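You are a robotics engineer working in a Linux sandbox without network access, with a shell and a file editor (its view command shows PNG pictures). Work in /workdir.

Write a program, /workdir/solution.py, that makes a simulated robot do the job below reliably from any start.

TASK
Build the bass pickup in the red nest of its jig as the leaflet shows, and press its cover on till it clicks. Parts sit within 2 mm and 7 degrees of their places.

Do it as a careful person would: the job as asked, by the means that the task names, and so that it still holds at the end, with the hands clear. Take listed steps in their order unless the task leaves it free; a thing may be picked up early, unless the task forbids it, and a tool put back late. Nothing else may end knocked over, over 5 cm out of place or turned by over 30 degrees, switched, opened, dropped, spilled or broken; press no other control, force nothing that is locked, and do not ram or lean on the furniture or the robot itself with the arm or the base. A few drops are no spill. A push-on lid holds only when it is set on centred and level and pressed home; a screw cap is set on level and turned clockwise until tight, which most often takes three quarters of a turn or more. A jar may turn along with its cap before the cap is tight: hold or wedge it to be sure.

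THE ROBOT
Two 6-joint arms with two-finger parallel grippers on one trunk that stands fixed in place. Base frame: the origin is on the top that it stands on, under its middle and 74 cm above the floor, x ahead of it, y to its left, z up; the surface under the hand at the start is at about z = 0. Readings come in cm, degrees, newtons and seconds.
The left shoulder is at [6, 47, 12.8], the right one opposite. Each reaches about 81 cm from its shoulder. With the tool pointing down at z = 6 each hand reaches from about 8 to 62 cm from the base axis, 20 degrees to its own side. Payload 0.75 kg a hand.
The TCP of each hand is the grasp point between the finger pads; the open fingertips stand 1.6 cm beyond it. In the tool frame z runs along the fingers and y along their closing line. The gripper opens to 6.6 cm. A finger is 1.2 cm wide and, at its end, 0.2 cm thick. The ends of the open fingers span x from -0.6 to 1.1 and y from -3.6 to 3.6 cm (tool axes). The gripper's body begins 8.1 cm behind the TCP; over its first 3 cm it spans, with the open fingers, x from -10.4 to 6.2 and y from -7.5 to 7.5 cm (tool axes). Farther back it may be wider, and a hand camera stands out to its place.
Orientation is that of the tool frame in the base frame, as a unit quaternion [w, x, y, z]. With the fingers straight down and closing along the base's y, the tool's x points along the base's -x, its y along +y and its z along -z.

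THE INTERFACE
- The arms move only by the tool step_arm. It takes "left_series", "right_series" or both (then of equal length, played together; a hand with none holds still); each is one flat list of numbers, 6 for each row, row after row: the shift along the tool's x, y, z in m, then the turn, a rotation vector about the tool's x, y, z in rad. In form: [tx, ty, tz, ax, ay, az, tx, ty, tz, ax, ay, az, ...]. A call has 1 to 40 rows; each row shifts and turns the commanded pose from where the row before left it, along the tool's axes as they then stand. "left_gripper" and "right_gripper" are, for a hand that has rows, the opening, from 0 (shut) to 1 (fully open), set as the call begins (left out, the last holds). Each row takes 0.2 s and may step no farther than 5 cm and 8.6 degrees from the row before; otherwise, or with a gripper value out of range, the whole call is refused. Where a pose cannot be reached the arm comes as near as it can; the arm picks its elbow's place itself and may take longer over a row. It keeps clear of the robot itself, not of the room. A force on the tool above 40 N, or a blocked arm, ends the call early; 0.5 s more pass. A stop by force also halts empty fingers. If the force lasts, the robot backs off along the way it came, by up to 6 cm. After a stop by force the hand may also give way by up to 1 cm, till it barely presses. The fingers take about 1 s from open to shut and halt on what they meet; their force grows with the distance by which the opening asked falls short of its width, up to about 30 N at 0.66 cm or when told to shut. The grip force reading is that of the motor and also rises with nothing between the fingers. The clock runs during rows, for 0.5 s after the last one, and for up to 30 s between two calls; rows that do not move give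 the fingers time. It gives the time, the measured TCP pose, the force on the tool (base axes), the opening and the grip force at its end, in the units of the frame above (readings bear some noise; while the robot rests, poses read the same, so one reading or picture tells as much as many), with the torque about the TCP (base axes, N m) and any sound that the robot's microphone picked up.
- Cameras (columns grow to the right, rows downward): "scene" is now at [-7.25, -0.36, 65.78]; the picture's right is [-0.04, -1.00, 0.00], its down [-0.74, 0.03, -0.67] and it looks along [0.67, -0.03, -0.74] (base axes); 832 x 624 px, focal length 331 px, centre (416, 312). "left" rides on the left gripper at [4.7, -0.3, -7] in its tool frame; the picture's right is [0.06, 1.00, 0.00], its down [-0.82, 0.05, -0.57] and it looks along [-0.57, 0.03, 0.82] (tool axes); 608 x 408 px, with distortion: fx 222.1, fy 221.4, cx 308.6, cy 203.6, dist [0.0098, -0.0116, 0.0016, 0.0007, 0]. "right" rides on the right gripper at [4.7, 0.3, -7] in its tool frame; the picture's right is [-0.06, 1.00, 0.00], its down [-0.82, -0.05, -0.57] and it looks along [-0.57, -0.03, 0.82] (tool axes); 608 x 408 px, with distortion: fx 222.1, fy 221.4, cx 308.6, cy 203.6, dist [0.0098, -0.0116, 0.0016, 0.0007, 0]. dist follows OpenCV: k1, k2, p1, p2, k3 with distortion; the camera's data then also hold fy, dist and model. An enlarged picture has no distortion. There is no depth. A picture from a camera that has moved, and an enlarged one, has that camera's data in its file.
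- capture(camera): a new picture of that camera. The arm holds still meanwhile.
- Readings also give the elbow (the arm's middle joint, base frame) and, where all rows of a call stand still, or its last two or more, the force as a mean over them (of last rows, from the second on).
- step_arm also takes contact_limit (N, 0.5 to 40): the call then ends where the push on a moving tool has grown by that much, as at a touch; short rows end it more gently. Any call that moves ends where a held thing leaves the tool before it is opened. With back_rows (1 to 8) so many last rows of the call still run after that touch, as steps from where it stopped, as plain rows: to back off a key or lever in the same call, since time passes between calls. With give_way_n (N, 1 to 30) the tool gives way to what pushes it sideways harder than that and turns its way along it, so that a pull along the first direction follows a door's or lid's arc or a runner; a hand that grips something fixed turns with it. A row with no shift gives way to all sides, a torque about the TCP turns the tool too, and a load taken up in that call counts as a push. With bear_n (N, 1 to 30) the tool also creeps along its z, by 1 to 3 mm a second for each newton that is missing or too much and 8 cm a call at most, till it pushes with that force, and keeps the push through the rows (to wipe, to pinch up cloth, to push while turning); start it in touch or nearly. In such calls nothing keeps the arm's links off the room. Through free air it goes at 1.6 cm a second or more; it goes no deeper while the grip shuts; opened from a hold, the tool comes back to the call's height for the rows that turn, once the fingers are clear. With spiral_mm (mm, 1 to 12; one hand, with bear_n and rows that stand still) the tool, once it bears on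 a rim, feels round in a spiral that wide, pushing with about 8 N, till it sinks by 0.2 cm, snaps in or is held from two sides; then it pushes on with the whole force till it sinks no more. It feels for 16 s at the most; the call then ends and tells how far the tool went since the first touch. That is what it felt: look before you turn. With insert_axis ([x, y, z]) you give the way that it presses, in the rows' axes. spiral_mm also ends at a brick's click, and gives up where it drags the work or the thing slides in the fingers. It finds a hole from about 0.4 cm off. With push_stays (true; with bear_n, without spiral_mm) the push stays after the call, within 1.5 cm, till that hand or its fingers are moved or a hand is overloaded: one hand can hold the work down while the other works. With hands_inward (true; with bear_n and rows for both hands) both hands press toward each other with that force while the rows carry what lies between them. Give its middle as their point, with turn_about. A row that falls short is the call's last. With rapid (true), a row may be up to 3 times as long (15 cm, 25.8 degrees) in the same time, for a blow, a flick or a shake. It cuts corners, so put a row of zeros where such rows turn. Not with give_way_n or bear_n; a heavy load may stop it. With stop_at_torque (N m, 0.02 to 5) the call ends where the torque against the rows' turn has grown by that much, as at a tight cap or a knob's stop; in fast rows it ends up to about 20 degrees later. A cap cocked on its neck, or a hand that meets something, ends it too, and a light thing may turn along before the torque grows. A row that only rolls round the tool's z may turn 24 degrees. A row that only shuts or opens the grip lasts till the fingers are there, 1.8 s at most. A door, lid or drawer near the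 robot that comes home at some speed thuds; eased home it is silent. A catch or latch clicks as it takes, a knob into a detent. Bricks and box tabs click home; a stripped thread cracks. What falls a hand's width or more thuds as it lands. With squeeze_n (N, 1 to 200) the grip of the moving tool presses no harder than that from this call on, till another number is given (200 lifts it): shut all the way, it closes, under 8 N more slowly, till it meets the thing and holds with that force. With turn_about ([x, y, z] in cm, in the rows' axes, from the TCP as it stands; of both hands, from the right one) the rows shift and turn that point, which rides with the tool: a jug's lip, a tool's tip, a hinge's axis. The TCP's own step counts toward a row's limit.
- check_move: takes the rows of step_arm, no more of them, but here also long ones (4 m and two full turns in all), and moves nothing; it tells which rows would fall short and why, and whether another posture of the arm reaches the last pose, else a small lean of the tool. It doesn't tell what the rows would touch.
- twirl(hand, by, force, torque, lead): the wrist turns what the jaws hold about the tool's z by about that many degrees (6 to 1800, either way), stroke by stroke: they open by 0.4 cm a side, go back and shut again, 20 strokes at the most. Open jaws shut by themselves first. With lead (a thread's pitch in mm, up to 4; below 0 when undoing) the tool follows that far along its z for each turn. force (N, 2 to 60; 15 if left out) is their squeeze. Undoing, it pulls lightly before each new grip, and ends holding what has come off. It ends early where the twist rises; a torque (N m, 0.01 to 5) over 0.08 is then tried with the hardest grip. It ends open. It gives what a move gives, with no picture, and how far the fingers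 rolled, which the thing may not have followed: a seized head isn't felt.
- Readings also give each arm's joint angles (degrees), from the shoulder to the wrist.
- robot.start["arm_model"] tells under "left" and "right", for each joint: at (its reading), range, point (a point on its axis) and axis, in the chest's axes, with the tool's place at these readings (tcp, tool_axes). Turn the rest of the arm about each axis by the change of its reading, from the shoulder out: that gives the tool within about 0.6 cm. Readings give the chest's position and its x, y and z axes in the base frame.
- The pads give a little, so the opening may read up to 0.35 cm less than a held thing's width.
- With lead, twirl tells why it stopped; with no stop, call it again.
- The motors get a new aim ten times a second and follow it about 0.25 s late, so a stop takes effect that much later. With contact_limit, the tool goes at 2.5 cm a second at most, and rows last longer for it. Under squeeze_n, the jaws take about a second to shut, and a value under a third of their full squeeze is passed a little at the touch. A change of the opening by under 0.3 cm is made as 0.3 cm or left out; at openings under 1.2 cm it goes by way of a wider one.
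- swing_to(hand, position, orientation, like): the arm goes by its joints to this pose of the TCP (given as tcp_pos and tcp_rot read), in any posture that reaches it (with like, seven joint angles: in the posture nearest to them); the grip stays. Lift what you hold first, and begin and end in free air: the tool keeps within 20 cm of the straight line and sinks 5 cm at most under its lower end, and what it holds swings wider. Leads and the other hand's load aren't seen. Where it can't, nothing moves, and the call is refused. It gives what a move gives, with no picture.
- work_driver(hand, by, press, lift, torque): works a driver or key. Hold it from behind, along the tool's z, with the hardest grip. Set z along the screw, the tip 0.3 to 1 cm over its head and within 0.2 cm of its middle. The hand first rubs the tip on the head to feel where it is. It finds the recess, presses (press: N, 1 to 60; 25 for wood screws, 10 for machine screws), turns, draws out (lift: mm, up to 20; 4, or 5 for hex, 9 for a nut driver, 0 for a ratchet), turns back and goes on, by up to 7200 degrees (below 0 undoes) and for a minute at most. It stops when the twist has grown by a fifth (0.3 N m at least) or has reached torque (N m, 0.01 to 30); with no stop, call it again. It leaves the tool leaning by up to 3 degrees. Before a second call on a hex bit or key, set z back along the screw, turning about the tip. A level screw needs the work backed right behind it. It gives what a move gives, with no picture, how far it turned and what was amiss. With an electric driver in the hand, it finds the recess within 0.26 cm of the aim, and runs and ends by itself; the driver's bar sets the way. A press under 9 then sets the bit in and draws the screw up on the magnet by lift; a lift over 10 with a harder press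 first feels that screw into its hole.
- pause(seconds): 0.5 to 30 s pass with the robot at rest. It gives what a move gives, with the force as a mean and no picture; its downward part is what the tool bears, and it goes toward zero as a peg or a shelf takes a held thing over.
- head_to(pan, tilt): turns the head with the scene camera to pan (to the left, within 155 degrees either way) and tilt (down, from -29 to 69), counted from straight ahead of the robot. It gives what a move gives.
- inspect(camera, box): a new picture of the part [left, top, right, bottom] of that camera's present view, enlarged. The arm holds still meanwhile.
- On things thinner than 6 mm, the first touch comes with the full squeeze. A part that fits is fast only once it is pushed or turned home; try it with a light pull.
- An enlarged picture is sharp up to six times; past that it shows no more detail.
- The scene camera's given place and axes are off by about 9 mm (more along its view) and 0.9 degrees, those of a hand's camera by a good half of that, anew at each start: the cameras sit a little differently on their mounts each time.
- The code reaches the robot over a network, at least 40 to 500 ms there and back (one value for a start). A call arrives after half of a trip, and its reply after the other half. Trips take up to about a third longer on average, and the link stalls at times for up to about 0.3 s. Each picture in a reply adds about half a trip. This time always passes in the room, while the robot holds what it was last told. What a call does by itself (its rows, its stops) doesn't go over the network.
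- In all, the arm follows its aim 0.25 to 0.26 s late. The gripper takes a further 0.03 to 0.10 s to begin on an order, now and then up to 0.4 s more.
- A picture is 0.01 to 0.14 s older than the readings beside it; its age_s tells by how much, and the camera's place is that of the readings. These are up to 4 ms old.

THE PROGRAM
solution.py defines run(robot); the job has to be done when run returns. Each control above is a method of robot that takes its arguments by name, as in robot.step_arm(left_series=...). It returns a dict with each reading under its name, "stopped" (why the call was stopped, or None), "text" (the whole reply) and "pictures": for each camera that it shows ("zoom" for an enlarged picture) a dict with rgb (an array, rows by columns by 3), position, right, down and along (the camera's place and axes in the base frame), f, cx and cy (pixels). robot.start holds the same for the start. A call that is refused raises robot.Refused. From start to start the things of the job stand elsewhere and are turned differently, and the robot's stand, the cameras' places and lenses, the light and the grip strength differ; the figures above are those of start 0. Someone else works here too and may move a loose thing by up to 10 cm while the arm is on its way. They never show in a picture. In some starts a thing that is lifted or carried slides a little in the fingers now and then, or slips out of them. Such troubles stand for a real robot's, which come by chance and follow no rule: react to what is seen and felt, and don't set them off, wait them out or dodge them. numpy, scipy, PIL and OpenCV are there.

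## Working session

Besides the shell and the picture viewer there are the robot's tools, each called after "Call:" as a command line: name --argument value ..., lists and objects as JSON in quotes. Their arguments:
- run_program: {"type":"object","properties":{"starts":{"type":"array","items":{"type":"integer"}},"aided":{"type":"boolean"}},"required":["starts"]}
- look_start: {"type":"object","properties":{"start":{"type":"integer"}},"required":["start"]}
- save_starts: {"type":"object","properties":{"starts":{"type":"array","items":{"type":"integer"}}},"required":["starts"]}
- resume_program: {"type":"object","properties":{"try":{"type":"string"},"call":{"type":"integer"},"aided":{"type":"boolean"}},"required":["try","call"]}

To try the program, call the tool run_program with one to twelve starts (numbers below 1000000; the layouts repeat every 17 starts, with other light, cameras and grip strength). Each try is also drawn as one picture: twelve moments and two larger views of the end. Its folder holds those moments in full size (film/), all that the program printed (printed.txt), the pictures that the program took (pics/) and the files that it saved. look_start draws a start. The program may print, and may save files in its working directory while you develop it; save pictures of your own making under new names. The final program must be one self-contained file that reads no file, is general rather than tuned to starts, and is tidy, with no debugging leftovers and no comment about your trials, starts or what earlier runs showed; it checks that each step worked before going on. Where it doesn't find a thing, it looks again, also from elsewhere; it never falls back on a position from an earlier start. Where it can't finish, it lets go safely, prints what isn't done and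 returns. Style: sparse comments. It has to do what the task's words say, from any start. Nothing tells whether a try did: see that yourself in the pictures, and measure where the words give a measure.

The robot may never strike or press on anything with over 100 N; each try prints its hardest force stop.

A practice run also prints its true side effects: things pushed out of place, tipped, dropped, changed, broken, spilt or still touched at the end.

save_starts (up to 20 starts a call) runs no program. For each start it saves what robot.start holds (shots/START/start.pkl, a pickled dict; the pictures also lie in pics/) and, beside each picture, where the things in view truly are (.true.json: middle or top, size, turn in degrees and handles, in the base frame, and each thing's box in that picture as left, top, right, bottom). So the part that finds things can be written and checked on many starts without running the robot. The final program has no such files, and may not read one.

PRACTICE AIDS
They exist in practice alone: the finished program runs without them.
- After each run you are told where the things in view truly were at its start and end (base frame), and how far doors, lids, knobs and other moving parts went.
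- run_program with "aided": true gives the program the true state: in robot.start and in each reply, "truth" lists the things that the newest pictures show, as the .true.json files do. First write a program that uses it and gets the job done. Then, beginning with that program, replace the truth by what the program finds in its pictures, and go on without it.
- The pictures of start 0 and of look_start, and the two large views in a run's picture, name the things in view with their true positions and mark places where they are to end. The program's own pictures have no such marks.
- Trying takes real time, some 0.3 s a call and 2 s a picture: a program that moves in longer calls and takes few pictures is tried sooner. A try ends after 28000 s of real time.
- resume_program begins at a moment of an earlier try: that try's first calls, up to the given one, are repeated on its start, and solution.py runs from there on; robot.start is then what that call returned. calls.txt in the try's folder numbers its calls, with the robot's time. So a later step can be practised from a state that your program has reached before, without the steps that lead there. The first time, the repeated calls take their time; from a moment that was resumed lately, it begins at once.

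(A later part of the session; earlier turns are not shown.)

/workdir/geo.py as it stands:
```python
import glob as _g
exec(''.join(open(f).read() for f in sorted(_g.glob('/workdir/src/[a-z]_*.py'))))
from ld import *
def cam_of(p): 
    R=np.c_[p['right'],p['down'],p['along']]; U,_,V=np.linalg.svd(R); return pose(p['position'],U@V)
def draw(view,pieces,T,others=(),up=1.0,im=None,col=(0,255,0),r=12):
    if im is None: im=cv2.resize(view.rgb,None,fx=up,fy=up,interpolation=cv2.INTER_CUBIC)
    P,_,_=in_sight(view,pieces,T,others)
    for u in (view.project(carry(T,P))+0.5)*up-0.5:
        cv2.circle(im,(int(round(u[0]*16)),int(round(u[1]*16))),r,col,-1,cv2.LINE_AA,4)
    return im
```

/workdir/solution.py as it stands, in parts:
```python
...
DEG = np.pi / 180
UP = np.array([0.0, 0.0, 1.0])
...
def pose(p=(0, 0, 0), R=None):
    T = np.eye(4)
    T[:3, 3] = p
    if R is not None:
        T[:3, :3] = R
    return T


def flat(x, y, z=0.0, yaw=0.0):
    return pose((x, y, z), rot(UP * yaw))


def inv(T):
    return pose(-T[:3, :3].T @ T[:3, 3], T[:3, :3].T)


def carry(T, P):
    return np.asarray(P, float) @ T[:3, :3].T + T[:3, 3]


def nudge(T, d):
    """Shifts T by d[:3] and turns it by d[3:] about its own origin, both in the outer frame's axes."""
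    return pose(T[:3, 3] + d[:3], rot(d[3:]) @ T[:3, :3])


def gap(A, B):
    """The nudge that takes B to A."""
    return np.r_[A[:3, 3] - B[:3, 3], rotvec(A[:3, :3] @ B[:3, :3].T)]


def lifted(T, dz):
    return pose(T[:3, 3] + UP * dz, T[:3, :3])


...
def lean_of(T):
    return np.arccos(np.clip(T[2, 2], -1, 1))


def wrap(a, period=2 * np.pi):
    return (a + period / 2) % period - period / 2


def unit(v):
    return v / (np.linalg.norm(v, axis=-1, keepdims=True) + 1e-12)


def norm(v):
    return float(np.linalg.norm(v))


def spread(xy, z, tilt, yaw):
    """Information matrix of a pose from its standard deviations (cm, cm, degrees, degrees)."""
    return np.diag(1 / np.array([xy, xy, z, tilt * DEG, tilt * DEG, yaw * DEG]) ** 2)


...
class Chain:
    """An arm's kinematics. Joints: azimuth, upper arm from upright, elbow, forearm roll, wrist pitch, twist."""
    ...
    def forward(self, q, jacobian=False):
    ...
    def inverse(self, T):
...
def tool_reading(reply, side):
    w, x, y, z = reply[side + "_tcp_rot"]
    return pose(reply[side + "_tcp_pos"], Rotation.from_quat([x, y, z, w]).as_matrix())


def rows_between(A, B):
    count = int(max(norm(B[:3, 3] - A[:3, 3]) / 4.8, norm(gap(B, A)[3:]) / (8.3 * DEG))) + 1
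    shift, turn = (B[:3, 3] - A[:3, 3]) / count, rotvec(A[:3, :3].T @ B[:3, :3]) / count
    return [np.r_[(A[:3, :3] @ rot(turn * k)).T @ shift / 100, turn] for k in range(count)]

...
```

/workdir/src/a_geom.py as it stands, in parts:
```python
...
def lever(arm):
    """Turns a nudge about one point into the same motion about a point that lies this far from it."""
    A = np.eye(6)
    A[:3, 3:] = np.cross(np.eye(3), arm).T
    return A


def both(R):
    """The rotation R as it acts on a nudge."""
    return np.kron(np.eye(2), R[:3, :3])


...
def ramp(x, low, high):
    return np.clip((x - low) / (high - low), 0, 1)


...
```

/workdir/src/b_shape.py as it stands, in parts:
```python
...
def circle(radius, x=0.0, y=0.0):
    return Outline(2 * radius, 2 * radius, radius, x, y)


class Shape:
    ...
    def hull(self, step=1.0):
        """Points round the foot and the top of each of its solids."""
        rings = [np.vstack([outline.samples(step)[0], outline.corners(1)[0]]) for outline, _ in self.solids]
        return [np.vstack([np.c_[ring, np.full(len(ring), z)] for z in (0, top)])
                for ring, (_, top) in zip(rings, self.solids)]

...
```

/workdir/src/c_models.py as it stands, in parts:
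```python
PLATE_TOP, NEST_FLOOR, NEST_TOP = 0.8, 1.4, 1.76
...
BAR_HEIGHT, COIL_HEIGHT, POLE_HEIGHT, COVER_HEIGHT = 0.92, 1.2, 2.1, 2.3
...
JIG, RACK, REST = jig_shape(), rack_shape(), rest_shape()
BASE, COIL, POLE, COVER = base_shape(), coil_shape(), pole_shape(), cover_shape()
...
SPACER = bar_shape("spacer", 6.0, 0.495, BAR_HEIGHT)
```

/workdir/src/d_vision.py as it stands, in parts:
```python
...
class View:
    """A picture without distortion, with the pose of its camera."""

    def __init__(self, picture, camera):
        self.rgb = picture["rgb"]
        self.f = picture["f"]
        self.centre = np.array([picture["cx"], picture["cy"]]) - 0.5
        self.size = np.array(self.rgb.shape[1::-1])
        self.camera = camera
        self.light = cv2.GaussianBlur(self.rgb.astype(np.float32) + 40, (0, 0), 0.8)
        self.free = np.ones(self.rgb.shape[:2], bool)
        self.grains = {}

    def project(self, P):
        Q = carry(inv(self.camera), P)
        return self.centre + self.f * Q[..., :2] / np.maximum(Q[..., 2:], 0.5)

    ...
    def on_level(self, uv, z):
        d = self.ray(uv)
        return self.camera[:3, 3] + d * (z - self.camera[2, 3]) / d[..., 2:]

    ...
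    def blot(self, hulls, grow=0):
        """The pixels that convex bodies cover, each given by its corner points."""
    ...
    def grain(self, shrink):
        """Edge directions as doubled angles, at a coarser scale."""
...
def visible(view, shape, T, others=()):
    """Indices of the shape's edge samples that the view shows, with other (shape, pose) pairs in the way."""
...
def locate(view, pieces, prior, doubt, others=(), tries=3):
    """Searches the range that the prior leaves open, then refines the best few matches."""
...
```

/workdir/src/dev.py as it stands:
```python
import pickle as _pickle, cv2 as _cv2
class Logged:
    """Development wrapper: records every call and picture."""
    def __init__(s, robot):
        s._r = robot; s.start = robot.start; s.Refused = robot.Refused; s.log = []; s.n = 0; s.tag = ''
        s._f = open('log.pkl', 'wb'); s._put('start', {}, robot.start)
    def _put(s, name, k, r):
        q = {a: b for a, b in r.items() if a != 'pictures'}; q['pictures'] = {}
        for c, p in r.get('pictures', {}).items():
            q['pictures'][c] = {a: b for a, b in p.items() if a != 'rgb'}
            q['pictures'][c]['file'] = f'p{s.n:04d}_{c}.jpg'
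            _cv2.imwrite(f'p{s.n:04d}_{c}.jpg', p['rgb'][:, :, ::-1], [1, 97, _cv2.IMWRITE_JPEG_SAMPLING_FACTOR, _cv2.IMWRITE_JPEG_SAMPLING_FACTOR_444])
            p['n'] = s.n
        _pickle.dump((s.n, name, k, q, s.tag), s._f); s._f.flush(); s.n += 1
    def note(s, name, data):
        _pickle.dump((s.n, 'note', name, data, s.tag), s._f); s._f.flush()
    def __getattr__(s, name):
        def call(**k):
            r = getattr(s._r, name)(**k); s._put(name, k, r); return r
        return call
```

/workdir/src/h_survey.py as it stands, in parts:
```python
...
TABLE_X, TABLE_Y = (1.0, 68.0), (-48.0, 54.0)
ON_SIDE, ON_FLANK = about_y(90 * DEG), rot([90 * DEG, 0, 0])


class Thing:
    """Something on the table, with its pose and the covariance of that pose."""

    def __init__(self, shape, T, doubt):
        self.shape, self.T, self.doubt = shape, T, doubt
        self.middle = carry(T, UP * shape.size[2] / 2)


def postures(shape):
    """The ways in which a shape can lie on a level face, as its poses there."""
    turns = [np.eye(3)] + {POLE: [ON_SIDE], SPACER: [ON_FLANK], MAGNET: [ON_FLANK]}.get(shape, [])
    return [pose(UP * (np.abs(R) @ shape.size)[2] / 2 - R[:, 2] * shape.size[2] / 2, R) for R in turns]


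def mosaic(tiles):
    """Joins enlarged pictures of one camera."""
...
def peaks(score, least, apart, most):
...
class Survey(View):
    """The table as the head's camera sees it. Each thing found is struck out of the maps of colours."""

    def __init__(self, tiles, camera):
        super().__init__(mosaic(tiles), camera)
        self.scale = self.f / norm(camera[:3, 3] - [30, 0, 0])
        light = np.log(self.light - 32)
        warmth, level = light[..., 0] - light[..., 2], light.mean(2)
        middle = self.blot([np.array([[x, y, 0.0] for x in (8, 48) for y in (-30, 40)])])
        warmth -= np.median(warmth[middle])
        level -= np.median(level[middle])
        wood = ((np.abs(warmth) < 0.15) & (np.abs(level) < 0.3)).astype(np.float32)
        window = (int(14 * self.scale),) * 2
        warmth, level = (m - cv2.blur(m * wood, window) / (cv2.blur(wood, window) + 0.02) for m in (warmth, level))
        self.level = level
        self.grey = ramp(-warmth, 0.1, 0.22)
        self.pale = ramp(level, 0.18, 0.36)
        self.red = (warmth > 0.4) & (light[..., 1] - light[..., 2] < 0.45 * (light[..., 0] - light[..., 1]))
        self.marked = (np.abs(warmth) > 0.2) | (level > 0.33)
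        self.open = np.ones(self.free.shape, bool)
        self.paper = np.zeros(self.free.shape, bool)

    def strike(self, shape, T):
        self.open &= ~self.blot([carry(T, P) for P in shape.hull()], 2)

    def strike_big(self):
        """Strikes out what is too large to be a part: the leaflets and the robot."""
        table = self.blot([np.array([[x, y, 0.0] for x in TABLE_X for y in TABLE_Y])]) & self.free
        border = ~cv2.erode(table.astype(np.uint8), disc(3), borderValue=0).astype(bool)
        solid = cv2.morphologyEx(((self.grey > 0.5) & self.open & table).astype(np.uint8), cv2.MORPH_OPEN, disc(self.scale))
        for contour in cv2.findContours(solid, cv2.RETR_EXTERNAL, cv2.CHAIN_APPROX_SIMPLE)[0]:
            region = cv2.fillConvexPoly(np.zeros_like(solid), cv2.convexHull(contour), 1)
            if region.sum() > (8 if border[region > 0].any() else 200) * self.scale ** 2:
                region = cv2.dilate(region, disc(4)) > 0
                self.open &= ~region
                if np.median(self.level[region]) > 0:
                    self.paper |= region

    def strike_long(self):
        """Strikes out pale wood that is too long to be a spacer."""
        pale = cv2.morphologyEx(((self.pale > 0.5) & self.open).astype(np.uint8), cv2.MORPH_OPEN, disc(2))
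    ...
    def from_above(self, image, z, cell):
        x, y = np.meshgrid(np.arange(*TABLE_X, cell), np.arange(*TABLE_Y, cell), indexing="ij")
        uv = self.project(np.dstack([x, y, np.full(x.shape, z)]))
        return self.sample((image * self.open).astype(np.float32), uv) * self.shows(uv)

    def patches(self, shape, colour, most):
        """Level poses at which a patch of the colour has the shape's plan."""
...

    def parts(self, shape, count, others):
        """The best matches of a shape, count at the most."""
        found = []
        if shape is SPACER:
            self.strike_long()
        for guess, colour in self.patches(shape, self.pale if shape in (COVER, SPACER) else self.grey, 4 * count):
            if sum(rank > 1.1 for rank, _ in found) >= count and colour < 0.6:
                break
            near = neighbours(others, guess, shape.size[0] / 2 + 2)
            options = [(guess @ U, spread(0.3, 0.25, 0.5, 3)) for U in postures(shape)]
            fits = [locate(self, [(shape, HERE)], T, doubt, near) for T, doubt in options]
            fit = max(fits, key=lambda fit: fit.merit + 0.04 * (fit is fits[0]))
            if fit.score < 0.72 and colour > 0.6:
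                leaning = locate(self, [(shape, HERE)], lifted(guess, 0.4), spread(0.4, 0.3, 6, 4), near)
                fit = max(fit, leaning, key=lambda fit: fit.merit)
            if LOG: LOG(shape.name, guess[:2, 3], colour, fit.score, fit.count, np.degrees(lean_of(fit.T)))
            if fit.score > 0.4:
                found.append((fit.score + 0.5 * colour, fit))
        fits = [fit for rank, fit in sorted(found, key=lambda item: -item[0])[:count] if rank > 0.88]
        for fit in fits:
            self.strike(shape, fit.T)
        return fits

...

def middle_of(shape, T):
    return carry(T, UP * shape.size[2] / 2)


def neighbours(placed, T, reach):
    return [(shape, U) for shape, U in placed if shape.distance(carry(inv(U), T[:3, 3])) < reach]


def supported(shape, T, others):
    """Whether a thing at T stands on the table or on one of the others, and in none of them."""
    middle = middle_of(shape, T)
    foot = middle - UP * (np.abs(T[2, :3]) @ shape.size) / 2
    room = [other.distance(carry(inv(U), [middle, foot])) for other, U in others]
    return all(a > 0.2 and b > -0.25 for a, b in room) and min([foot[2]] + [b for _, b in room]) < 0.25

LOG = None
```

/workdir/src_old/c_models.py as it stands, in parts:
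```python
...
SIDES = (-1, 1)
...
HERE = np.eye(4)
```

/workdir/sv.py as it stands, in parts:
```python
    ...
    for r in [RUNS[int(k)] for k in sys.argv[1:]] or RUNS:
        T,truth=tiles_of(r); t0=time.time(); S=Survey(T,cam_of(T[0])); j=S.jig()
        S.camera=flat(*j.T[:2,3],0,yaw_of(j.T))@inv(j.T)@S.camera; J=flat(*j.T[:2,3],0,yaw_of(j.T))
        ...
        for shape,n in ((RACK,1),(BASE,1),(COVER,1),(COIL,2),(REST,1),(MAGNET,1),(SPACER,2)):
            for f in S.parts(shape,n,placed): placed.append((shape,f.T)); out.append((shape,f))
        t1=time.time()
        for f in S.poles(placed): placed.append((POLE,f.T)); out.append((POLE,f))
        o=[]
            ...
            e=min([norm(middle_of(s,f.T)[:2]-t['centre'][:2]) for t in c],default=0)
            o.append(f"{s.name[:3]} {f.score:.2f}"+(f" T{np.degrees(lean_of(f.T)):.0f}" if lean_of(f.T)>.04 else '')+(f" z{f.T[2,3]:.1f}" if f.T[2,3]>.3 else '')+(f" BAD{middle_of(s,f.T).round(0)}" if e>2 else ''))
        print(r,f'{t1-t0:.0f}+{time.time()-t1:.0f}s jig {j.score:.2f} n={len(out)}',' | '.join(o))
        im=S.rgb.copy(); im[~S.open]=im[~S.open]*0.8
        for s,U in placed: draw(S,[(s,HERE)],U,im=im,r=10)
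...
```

```bash
cd /workdir
python3 - <<'E'
s=open('/workdir/src/h_survey.py').read()
s=s[:s.index('class Thing')]+s[s.index('def postures'):]
s=s.replace('''    def __init__(self, tiles, camera):
        super().__init__(mosaic(tiles), camera)
        self.scale = self.f / norm(camera[:3, 3] - [30, 0, 0])
''','''    def __init__(self, picture, camera):
        super().__init__(picture, camera)
        self.scale = self.f / norm(camera[:3, 3] - self.on_level(self.size / 2, 0))
''').replace("The table as the head's camera sees it.","A wide view of the table.")
s=s.replace('''        self.open &= ~self.blot([carry(T, P) for P in shape.hull()], 2)
''','''        hulls = [carry(T, P) for P in shape.hull()]
        self.open &= ~self.blot(hulls, 2)
        self.marked &= ~self.blot(hulls, int(0.5 * self.scale))
''')
s=s.replace('''                if np.median(self.level[region]) > 0:
                    self.paper |= region
''','''                if np.median(self.level[region]) > 0:
                    self.paper |= region
        self.open &= ~border
        self.marked &= ~self.paper
''')
s=s[:s.index('    def parts(')]+'''    def parts(self, shape, count, others, least):
        """The best matches of a shape, count at the most."""
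        found = []
        if shape is SPACER:
            self.strike_long()
        for guess, colour in self.patches(shape, self.pale if shape in (COVER, SPACER) else self.grey, 4 * count):
            if sum(rank > 1.1 for rank, _ in found) >= count and colour < 0.6:
                break
            near = neighbours(others, guess, shape.size[0] / 2 + 2)
            fits = [locate(self, [(shape, HERE)], guess @ U, spread(0.3, 0.2, 0.5, 3), near) for U in postures(shape)]
            fit = max(fits, key=lambda fit: fit.merit + 0.06 * (fit is fits[0]))
            if fit.score < 0.72 and colour > 0.6:
                leaning = locate(self, [(shape, HERE)], lifted(guess, 0.4), spread(0.4, 0.3, 6, 4), near)
                fit = leaning if leaning.merit > fit.merit + 0.08 else fit
            if fit.score > least + 0.18 * (shape is SPACER):
                found.append((fit.score + 0.5 * colour, fit))
        fits = [fit for rank, fit in sorted(found, key=lambda item: -item[0])[:count] if rank > least + 0.4]
        for fit in fits:
            self.strike(shape, fit.T)
        return fits

    def pole_spots(self, others):
        """Specks of grey on the wood, and edges on the jig or the rack that are not theirs: pixel, floor, strength."""
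        specks = cv2.GaussianBlur(self.from_above(self.grey * ramp(self.level, -0.7, -0.4), 1.5, 0.125), (0, 0), 2.4)
        specks -= 2 * cv2.GaussianBlur(specks, (0, 0), 10)
        for (i, j), strength in peaks(specks, 0.2, 9, 16):
            yield self.project([TABLE_X[0] + i * 0.125, TABLE_Y[0] + j * 0.125, 1.5]), 0.0, strength
        for shape, T in others:
            if shape in (JIG, RACK):
                strange = self.blot([carry(T, shape.hull()[0])]).astype(np.uint8)
                for other, U in neighbours(others, T, 9):
                    for u, v in self.project(carry(U, other.P[visible(self, other, U)])).astype(int).tolist():
                        cv2.circle(strange, (u, v), int(0.2 * self.scale), 0, -1)
                energy = cv2.GaussianBlur(np.linalg.norm(self.grain(1), axis=2) * strange, (0, 0), 0.5 * self.scale)
                for (v, u), strength in peaks(energy, 0.17, 1.5 * self.scale, 4):
                    yield np.array([u, v]), shape.solids[0][1], min(strength + 0.1, 0.45)

    def poles(self, count, others, least):
        found = []
        for uv, floor, strength in self.pole_spots(others):
            x, y, _ = self.on_level(uv, floor + (1.2 if floor else POLE_HEIGHT))
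            near = neighbours(others, flat(x, y), 3)
            guesses = [flat(x, y, floor)]
            if not floor and any(shape is JIG for shape, _ in near):
                guesses.append(flat(*self.on_level(uv, PLATE_TOP + POLE_HEIGHT)[:2], PLATE_TOP))
            doubt = spread(0.45 if floor else 0.2, 0.06, 1, 1)
            fits = [locate(self, [(POLE, HERE)], T, doubt, near, 2) for T in guesses]
            if max(fit.score for fit in fits) < 0.62:
                fits += lying_poles(self, *self.on_level(uv, floor + 0.8)[:2], floor, 0.3, near)
            fits = [fit for fit in fits if supported(POLE, fit.T, near)]
            if fits:
                fit = max(fits, key=lambda fit: fit.merit - 0.06 * (lean_of(fit.T) > 1))
                found.append((fit.merit + 2 * strength, fit))
        kept = []
        for rank, fit in sorted(found, key=lambda item: -item[0]):
            apart = all(norm(middle_of(POLE, fit.T) - middle_of(POLE, other.T)) > 1.2 for other in kept)
            if rank > 0.2 + 2.4 * least and apart and len(kept) < count:
                kept.append(fit)
                self.strike(POLE, fit.T)
        return kept

    def crowded(self, P):
        """Which points may lie in the leaflets, or in things that have no model."""
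        def covered(mask, Q):
            u = np.clip(self.project(Q), 0, self.size - 1).astype(int)
            return mask[u[:, 1], u[:, 0]]

        foot = P * [1, 1, 0]
        behind = foot - np.outer(P[:, 2], [np.tan(LEAFLET_LEAN), 0, 0]) + [0.7, 0, 0]
        behind[:, 0] = np.minimum(behind[:, 0], TABLE_X[1] - 2)
        low = (P[:, 2] < CLUTTER_HEIGHT) & covered(self.marked, P) & covered(self.marked, foot)
        return low | covered(self.paper, behind)


def lying_poles(view, x, y, floor, doubt, others):
    away = np.arctan2(y - view.camera[1, 3], x - view.camera[0, 3])
    return [locate(view, [(POLE, HERE)], flat(x, y, floor, away + turn * DEG) @ postures(POLE)[1],
                   spread(doubt, 0.06, 1, 12), others, 2) for turn in range(105, 270, 30)]


'''+s[s.index('def middle_of'):s.index('LOG = None')]
s=s.replace("ON_SIDE, ON_FLANK","LEAFLET_LEAN, CLUTTER_HEIGHT = 20 * DEG, 7.2\nON_SIDE, ON_FLANK",1)
open('/workdir/src/h_survey.py','w').write(s)
v=open('/workdir/sv.py').read()
v=v.replace("Survey(T,","Survey(mosaic(T),").replace("S.parts(shape,n,placed)","S.parts(shape,n,placed,0.5)").replace("S.poles(placed)","S.poles(10,placed,0.5)").replace("if e>2 ","if e>3 ").replace("f.T[2,3]>.3","f.T[2,3]>.6").replace("im[~S.open]=im[~S.open]*0.8","im[S.paper]=im[S.paper]*0.7; im[S.marked,2]=255")
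open('/workdir/sv.py','w').write(v)
E
cat > src/f_arm.py <<'E'

# The hand's frame has its origin between the fingertips, x toward the camera and z up the fingers.
HAND = pose((0.35, 0, 1.6), np.diag([1.0, -1, -1]))
WIDEST = 6.6
JOINT_LOW, JOINT_HIGH = np.array([[-110, -60, 22, -100, 18, -166], [110, 77, 160, 100, 120, 166]]) * DEG
SLACK = np.array([0.17, 1.15, 0.4, 0.15, 0.28, 0.2]) * DEG
JITTER = np.array([0.04, 0.06, 0.11, 0.07, 0.09, 0.09]) * DEG
STIFFNESS = np.array([43, 265, 227, 10, 37, 10]) * 100.0
JOINT_SETS = np.array(list(itertools.product((False, True), repeat=6)))[1:]


class Trouble(Exception):
    """A step went wrong; the job can go on after a fresh look."""


def camera_pose(picture):
    U, _, V = np.linalg.svd(np.c_[picture["right"], picture["down"], picture["along"]])
    return pose(picture["position"], U @ V)


def limits(xy, z, tilt, yaw):
    return np.sqrt(np.diag(spread(xy, z, tilt, yaw)))


ROUGH, CLOSE = limits(0.5, 0.5, 2, 2), limits(0.07, 0.07, 0.8, 0.8)


class Arm:
    """Moves a hand to true poses. Friction gives each joint a dead band, whose middle and width are tracked."""

    def __init__(self, robot, side):
        self.robot, self.side = robot, side
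        self.chain = Chain(robot.start["arm_model"][side], robot.start["chest position"])
        self.command = tool_reading(robot.start, side)
        self.lens = robot.start["pictures"][side]
        self.mount = inv(self.command @ HAND) @ camera_pose(self.lens)
        # Errors of the readings: six of the joints, six of the camera on the hand, three of the shoulder's place.
        self.errors = np.zeros(15)
        self.doubt = np.diag(np.r_[np.array([1.5, 1.2, 1.2, 4, 2.5, 4]) * DEG, limits(0.6, 0.6, 0.6, 0.6), [0.1] * 3] ** 2)
        self.band = np.c_[np.zeros(6), SLACK]
        self.band_doubt = np.array([np.diag([0.4 * s, 0.25 * s]) ** 2 for s in SLACK])
        self.adrift = True
        self.read(robot.start)

    def read(self, reply):
        self.reply = reply
        self.q = self.chain.inverse(tool_reading(reply, self.side))
        self.width = reply[self.side + "_width"]

    def hand(self, q=None):
        T = self.chain.forward((self.q if q is None else q) + self.errors[:6]) @ HAND
        return pose(T[:3, 3] + self.errors[12:], T[:3, :3])

    def camera(self, q):
        return self.hand(q) @ nudge(HERE, self.errors[6:12]) @ self.mount

    def jacobian(self, q, point):
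        T, J = self.chain.forward(q + self.errors[:6], True)
        return lever(point - T[:3, 3]) @ J

    def sensitivity(self, q, point):
        """How a pose that the camera sees at this point changes with the errors."""
        H = self.hand(q)
        return np.c_[self.jacobian(q, point), lever(point - H[:3, 3]) @ both(H), np.eye(6, 3)]

    def joints_for(self, H):
        q = self.chain.inverse(pose(H[:3, 3] - self.errors[12:], H[:3, :3]) @ inv(HAND)) - self.errors[:6]
        q[5] = wrap(q[5])
        return q

    def strain(self, H):
        """A small cost for a posture near the joints' limits, and an infinite one beyond them."""
        q = self.joints_for(H)
        spare = np.minimum(q - JOINT_LOW, JOINT_HIGH - q) - np.array([0, 1, 3, 5, 3, 5]) * DEG
        return np.inf if spare.min() < 0 else 0.3 * np.exp(-spare / (8 * DEG)).sum()

    def within_reach(self, H):
        """The pose, leant outward as far as is needed to reach it."""
        across = unit(np.cross(H[:3, 3] - self.chain.shoulder, UP))
        for _ in range(40):
            if self.joints_for(H)[2] > JOINT_LOW[2]:
                break
            H = nudge(H, np.r_[0, 0, 0, across * DEG])
        return H

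    def aim(self, q, way):
        """The joint commands that hold q, or with way = 1 or -1 put a joint on the brink of moving that way."""
        out = self.chain.upper * np.sin(q[1]), self.chain.fore * np.sin(q[1] + q[2])
        sag = np.array([0, 0.032 * out[0] + 0.024 * out[1], 0.007 * out[1], 0, 0, 0]) * DEG
        return q - sag + self.band[:, 0] + way * self.band[:, 1]

    def play(self, aims, **options):
        rows = []
        for q in aims:
            T = self.chain.forward(q)
            rows += rows_between(self.command, T)
            self.command = T
        for first in range(0, len(rows), 40):
            series = np.ravel(rows[first:first + 40]).tolist()
            self.read(self.robot.step_arm(**{self.side + "_series": series}, **options))
            if self.reply["stopped"]:
                self.command, self.adrift = self.chain.forward(self.aim(self.q, 0)), True
                raise Trouble(self.reply["stopped"])

    def anchor(self):
        """In free air: makes the robot's commanded pose the one that is kept here."""
        self.band[:, 0] = 0
        self.command = self.chain.forward(self.aim(self.q, 0))
        x, y, z, w = Rotation.from_matrix(self.command[:3, :3]).as_quat().tolist()
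        try:
            self.read(self.robot.swing_to(hand=self.side, position=self.command[:3, 3].tolist(), orientation=[w, x, y, z],
                                          like=self.reply[self.side + "_joint angles"]))
            self.adrift = False
        except self.robot.Refused:
            trace("anchor refused")  #DEV
            pass

    def drive(self, path, free=True, **options):
        """Runs through joint readings. A move in free air also tells where the dead bands lie."""
        aims, way, start = [], np.zeros(6), self.q
        for before, q in zip([start, *path], path):
            turn = np.where(np.abs(q - before) > 0.01 * DEG, np.sign(q - before), way)
            if ((turn != way) & (np.abs(q - before) > 0.15 * DEG)).any():
                aims.append(self.aim(before, turn))
            aims.append(self.aim(q, way := turn))
        lead = aims[-1]
        self.play(aims + [lead] * (2 + (len(path) > 1)) + [self.aim(path[-1], 0)], **options)
        note("drive", side=self.side, start=start, goal=path[-1], way=way, lead=lead, end=self.q, band=self.band.copy(), n=len(path), free=free)  #DEV
        if free:
            self.learn(start, path[-1], way, lead)

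    def learn(self, start, goal, way, lead):
        travel = np.abs(goal - start)[:3].max()
        for j in range(6):
            P = self.band_doubt[j] + np.diag([0.5, 0.15]) ** 2 * SLACK[j] ** 2 * (0.03 + min(3 * travel, 1))
            moved = self.q[j] - start[j]
            side = way[j] or np.sign(moved) * (abs(moved) > 1.5 * JITTER[j])
            if side:
                h = np.array([1, side])
                miss = np.clip(lead[j] - self.aim(self.q, side)[j], -SLACK[j] - 0.3 * DEG, SLACK[j] + 0.3 * DEG)
                miss += side * 0.5 * JITTER[j] * (moved * side < 0.3 * JITTER[j])
                gain = P @ h / (h @ P @ h + JITTER[j] ** 2)
                self.band[j] += gain * miss
                P = P - np.outer(gain, h @ P)
            self.band_doubt[j] = P
        self.band[:, 1] = np.clip(self.band[:, 1], 0.3 * SLACK, 2.5 * SLACK)

    def line(self, a, b, pace=2.5):
        A, B = self.chain.forward(a), self.chain.forward(b)
        count = int(max(norm(B[:3, 3] - A[:3, 3]) / pace, np.abs(b - a).max() / (2.8 * pace * DEG))) + 1
        path = []
        for t in np.arange(1, count) / count:
            T = A + t * (B - A)
            T[:3, 2] = unit(T[:3, 2])
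            path.append(np.r_[self.chain.inverse(T)[:5], a[5] + t * (b[5] - a[5])])
        return path + [b]

    def route(self, goals, pace=2.5):
        path = [self.q]
        for H in goals:
            path += self.line(path[-1], self.joints_for(self.within_reach(H)), pace)
        return path[1:]

    def go(self, *goals, pace=2.5, opening=None):
        """Along straight lines through free air."""
        path = self.route(goals, pace)
        self.drive(path, **({} if opening is None else {self.side + "_gripper": min(opening / WIDEST, 1.0)}))
        if np.abs(self.q - path[-1]).max() > 3.5 * DEG:
            trace("short", np.degrees(self.q - path[-1]))  #DEV
            self.command, self.adrift = self.chain.forward(self.aim(self.q, 0)), True
            raise Trouble("the arm fell short")

    def miss(self, T, U, tolerance):
        """How far the point U of the hand is from T, in tolerances."""
        return gap(T, self.hand() @ U) / tolerance

    def correct(self, T, U, tolerance, free=True):
        """One small move of the point U toward T, with as few joints as will do, since each adds its jitter."""
        miss = self.miss(T, U, tolerance)
        J = self.jacobian(self.q, (self.hand() @ U)[:3, 3]) / tolerance[:, None]
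        options = []
        for used in JOINT_SETS:
            step = np.zeros(6)
            step[used] = np.linalg.solve(J[:, used].T @ J[:, used] + np.eye(used.sum()) * 300, J[:, used].T @ miss)
            options.append((norm(miss - J @ step) ** 2 + norm(J * JITTER * used) ** 2, step))
        self.drive([self.q + min(options, key=lambda option: option[0])[1]], free)

    def trim(self, T, tolerance, U=HERE, tries=8):
        for k in range(tries):
            if norm(self.miss(T, U, tolerance)) < 1 + 0.08 * k:
                break
            self.correct(T, U, tolerance)
        trace("  trim", k, self.miss(T, U, tolerance) * tolerance * [10, 10, 10, 57, 57, 57], level=2)  #DEV

    def sink(self, T, U=HERE, guided=True, stride=0.35):
        """Lowers the point U to the height of T in light steps, and tells how much is left where it is held up.
        Unless guided, it leaves sideways motion to whatever the hand slides into."""
        stalls = 0
        for _ in range(int(((self.hand() @ U)[2, 3] - T[2, 3]) / stride * 2) + 4):
            now = self.hand() @ U
            left = now[2, 3] - T[2, 3]
            if left < 0.04 or stalls == 2:
                break
            step = min(left, stride)
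            goal = lifted(T, left - step) if guided else lifted(now, -step)
            self.correct(goal, U, limits(0.035, 0.05, 0.8, 0.4), free=False)
            gone = now[2, 3] - (self.hand() @ U)[2, 3]
            stalls = stalls + 1 if gone < 0.25 * step else 0
            trace("  sink", step, gone, gap(self.hand() @ U, T)[:2] * 10, level=2)  #DEV
        return (self.hand() @ U)[2, 3] - T[2, 3]

    def grip(self, opening, force=15):
        self.play([self.aim(self.q, 0)] * 7, squeeze_n=force, **{self.side + "_gripper": min(opening / WIDEST, 1.0)})

    def push(self, force):
        """Presses straight down with about this many newtons."""
        torque = self.jacobian(self.q, self.hand()[:3, 3])[2] * -force
        way = np.sign(torque) * [0, 1, 1, 0, 0, 0]
        start, end = self.aim(self.q, way), self.aim(self.q, way) + torque / STIFFNESS
        self.play([start + t * (end - start) for t in (0, 0.2, 0.4, 0.6, 0.8, 1, 1, 1, 1)])

    def look(self, points, margin=25, least=170):
        """An enlarged picture of these points, with the fingers masked."""
        eye = carry(inv(self.camera(self.q)), points)
        uv = eye[:, :2] / np.maximum(eye[:, 2:], 1) * self.lens["f"] + [self.lens["cx"], self.lens["cy"]]
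        size = np.array(self.lens["rgb"].shape[1::-1])
        low, high = np.clip(uv.min(0) - margin, 0, size), np.clip(uv.max(0) + margin, 0, size)
        span = size * np.clip(((high - low) / size).max(), least / size[0], 1)
        low = np.clip((low + high - span) / 2, 0, size - span)
        box = np.r_[low, low + span].astype(int).tolist()
        view = View(self.robot.inspect(camera=self.side, box=box)["pictures"]["zoom"], self.camera(self.q))
        view.free = ~view.blot([carry(self.hand(), P) for P in finger_hulls(self.width)], 4)
        note("look", side=self.side, q=self.q, camera=view.camera, hand=self.hand(), width=self.width)  #DEV
        return view

E
cat >> src/c_models.py <<'E'

def finger_hulls(opening, heights=(0, 2, 5.5)):
    """Corners of the two fingers at some heights above their tips, in the hand's frame."""
    corners = [[x, opening / 2 + y, z] for z in heights
               for x, y in ((0.5 + 0.2 * z, 0.154 + 0.444 * z), (0.5 + 0.2 * z, 0),
                            (-0.5 - 0.34 * z, 0.09 * z), (-0.5 - 0.34 * z, 0.154 + 0.3 * z))]
    return [np.array(corners) * [1, side, 1] for side in SIDES]

E
cat > src/g_rig.py <<'E'

# ---------------------------------------------------------------- calibration from what the cameras see

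class Head:
    """The scene camera, whose given pose has six errors."""

    def __init__(self):
        self.errors, self.doubt = np.zeros(6), spread(1.0, 1.0, 1.0, 1.0)

    def camera(self, given):
        return nudge(given, self.errors)

    def sensitivity(self, given, point):
        return lever(point - given[:3, 3])


class Thing:
    """Something that stands still: its pose, and what was believed of it before the cameras measured it."""

    def __init__(self, shape, T, doubt):
        self.shape, self.T, self.prior, self.doubt = shape, T, T, doubt


class Rig:
    """Finds the errors of the arms and cameras, and the poses of things, that best explain all sightings."""
    FLOOR = spread(0.025, 0.03, 0.2, 0.08)

    def __init__(self, eyes):
        self.eyes, self.things, self.sightings = eyes, [], []
        self.slots, self.size = {}, 0
        for eye in eyes:
            self.enter(eye, len(eye.errors))
        self.solve()

    def enter(self, item, count):
        self.slots[item] = np.arange(self.size, self.size + count)
        self.size += count

    def doubt(self, eye, state, thing):
        """Covariance of the thing's pose as this eye will see it."""
        J, slots = eye.sensitivity(state, thing.T[:3, 3]), self.slots[eye]
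        if thing in self.slots:
            J, slots = np.c_[J, -np.eye(6)], np.r_[slots, self.slots[thing]]
        own = 0 if thing in self.slots else thing.doubt
        return J @ self.covariance[np.ix_(slots, slots)] @ J.T + own + 4 * self.FLOOR

    def add(self, eye, state, view, thing, fit):
        if thing not in self.slots:
            self.enter(thing, 6)
            self.things.append(thing)
        soften = np.linalg.inv(np.eye(6) + fit.info @ self.FLOOR)
        local = both(view.camera).T
        self.sightings.append((eye, state, thing, inv(view.camera) @ fit.T,
                               local @ soften @ fit.info @ local.T, local @ soften @ fit.pull))
        for robust in (False, True, True):
            self.solve(robust)

    def solve(self, robust=False):
        A, b = np.zeros((self.size, self.size)), np.zeros(self.size)
        for item, slots in self.slots.items():
            hold = np.linalg.inv(item.doubt)
            A[np.ix_(slots, slots)] += hold
            b[slots] += hold @ (-item.errors if item in self.eyes else gap(item.prior, item.T))
        for eye, state, thing, seen, info, pull in self.sightings:
            camera = eye.camera(state)
            T, R = camera @ seen, both(camera)
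            info = R @ info @ R.T
            force = info @ gap(T, thing.T) + R @ pull
            misfit = force @ np.linalg.solve(info + np.eye(6), force)
            weight = 1 / (1 + misfit / 15) if robust else 1.0
            J = np.c_[-eye.sensitivity(state, T[:3, 3]), np.eye(6)]
            slots = np.r_[self.slots[eye], self.slots[thing]]
            A[np.ix_(slots, slots)] += weight * J.T @ info @ J
            b[slots] += weight * J.T @ force
        self.covariance = np.linalg.inv(A)
        step = self.covariance @ b
        for eye in self.eyes:
            eye.errors = eye.errors + step[self.slots[eye]]
        for thing in self.things:
            thing.T = nudge(thing.T, step[self.slots[thing]])

E
cat > build.py <<'E'
import glob,sys,re
final=len(sys.argv)>1 and sys.argv[1]=='final'
src=''.join(open(f).read() for f in sorted(glob.glob('/workdir/src/[a-z]_*.py')))
if final:
    src=''.join(l for l in src.splitlines(True) if not l.rstrip().endswith('#DEV'))
    src=re.sub(r'\n{4,}','\n\n\n',src).rstrip()+'\n'
else:
    src+=open('/workdir/src/dev.py').read()+open('/workdir/src/dev2.py').read()
    for f in sys.argv[1:]: src+=open(f).read()
open('/workdir/solution.py','w').write(src)
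compile(src,'solution.py','exec'); print(len(src.splitlines()),'lines')
E
python3 sv.py | cut -c1-330
```

```text
004_start17 5+4s jig 0.89 n=17 rac 0.90 | bas 0.86 | cov 0.87 | coi 0.95 | coi 0.93 | res 0.63 | mag 0.95 | spa 0.84 | spa 0.79 | pol 0.72 | pol 0.74 | pol 0.73 | pol 0.70 | pol 0.68 | pol 0.69 | pol 0.68 | pol 0.65
004_start1 4+3s jig 0.89 n=16 rac 0.91 | bas 0.76 T8 | cov 0.86 | coi 0.90 | coi 0.82 | res 0.68 | mag 0.85 | spa 0.93 | spa 0.95 | pol 0.68 | pol 0.66 | pol 0.66 | pol 0.64 | pol 0.60 | pol 0.60 | pol 0.50
004_start2 4+2s jig 0.90 n=17 rac 0.93 | bas 0.91 T10 z0.7 | cov 0.88 | coi 0.93 | coi 0.94 | res 0.66 | mag 0.92 | spa 0.87 | spa 0.87 | pol 0.78 z0.8 | pol 0.76 | pol 0.75 | pol 0.69 | pol 0.71 | pol 0.71 | pol 0.71 | pol 0.65
007_start4 4+4s jig 0.86 n=17 rac 0.88 | bas 0.85 | cov 0.92 | coi 0.88 | coi 0.88 | res 0.62 | mag 0.90 | spa 0.93 | spa 0.82 | pol 0.78 | pol 0.73 | pol 0.70 | pol 0.67 | pol 0.66 | pol 0.63 | pol 0.77 z0.8 | pol 0.48
004_start5 4+4s jig 0.90 n=17 rac 0.94 | bas 0.88 | cov 0.84 | coi 0.92 | coi 0.92 | res 0.65 | mag 0.90 | spa 0.85 | spa 0.82 | pol 0.74 | pol 0.74 | pol 0.72 | pol 0.70 | pol 0.67 | pol 0.63 | pol 0.57 | pol 0.55 T90
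007_start8 4+3s jig 0.70 n=17 rac 0.85 | bas 0.82 | cov 0.94 | coi 0.89 | coi 0.86 | res 0.60 | mag 0.89 | spa 0.82 | spa 0.78 | pol 0.77 | pol 0.73 | pol 0.71 | pol 0.70 | pol 0.68 | pol 0.68 | pol 0.63 | pol 0.62
007_start10 4+2s jig 0.89 n=17 rac 0.90 | bas 0.85 | cov 0.87 | coi 0.93 | coi 0.89 | res 0.69 | mag 0.87 | spa 0.95 | spa 0.87 | pol 0.73 | pol 0.71 | pol 0.70 | pol 0.67 | pol 0.67 | pol 0.60 | pol 0.47 | pol 0.56 T90
004_start16 5+4s jig 0.84 n=17 rac 0.86 | bas 0.91 | cov 0.90 | coi 0.85 | coi 0.82 | res 0.58 | mag 0.91 | spa 0.86 | spa 0.83 | pol 0.74 | pol 0.71 | pol 0.69 | pol 0.67 | pol 0.68 | pol 0.56 | pol 0.58 | pol 0.75 z0.8
```

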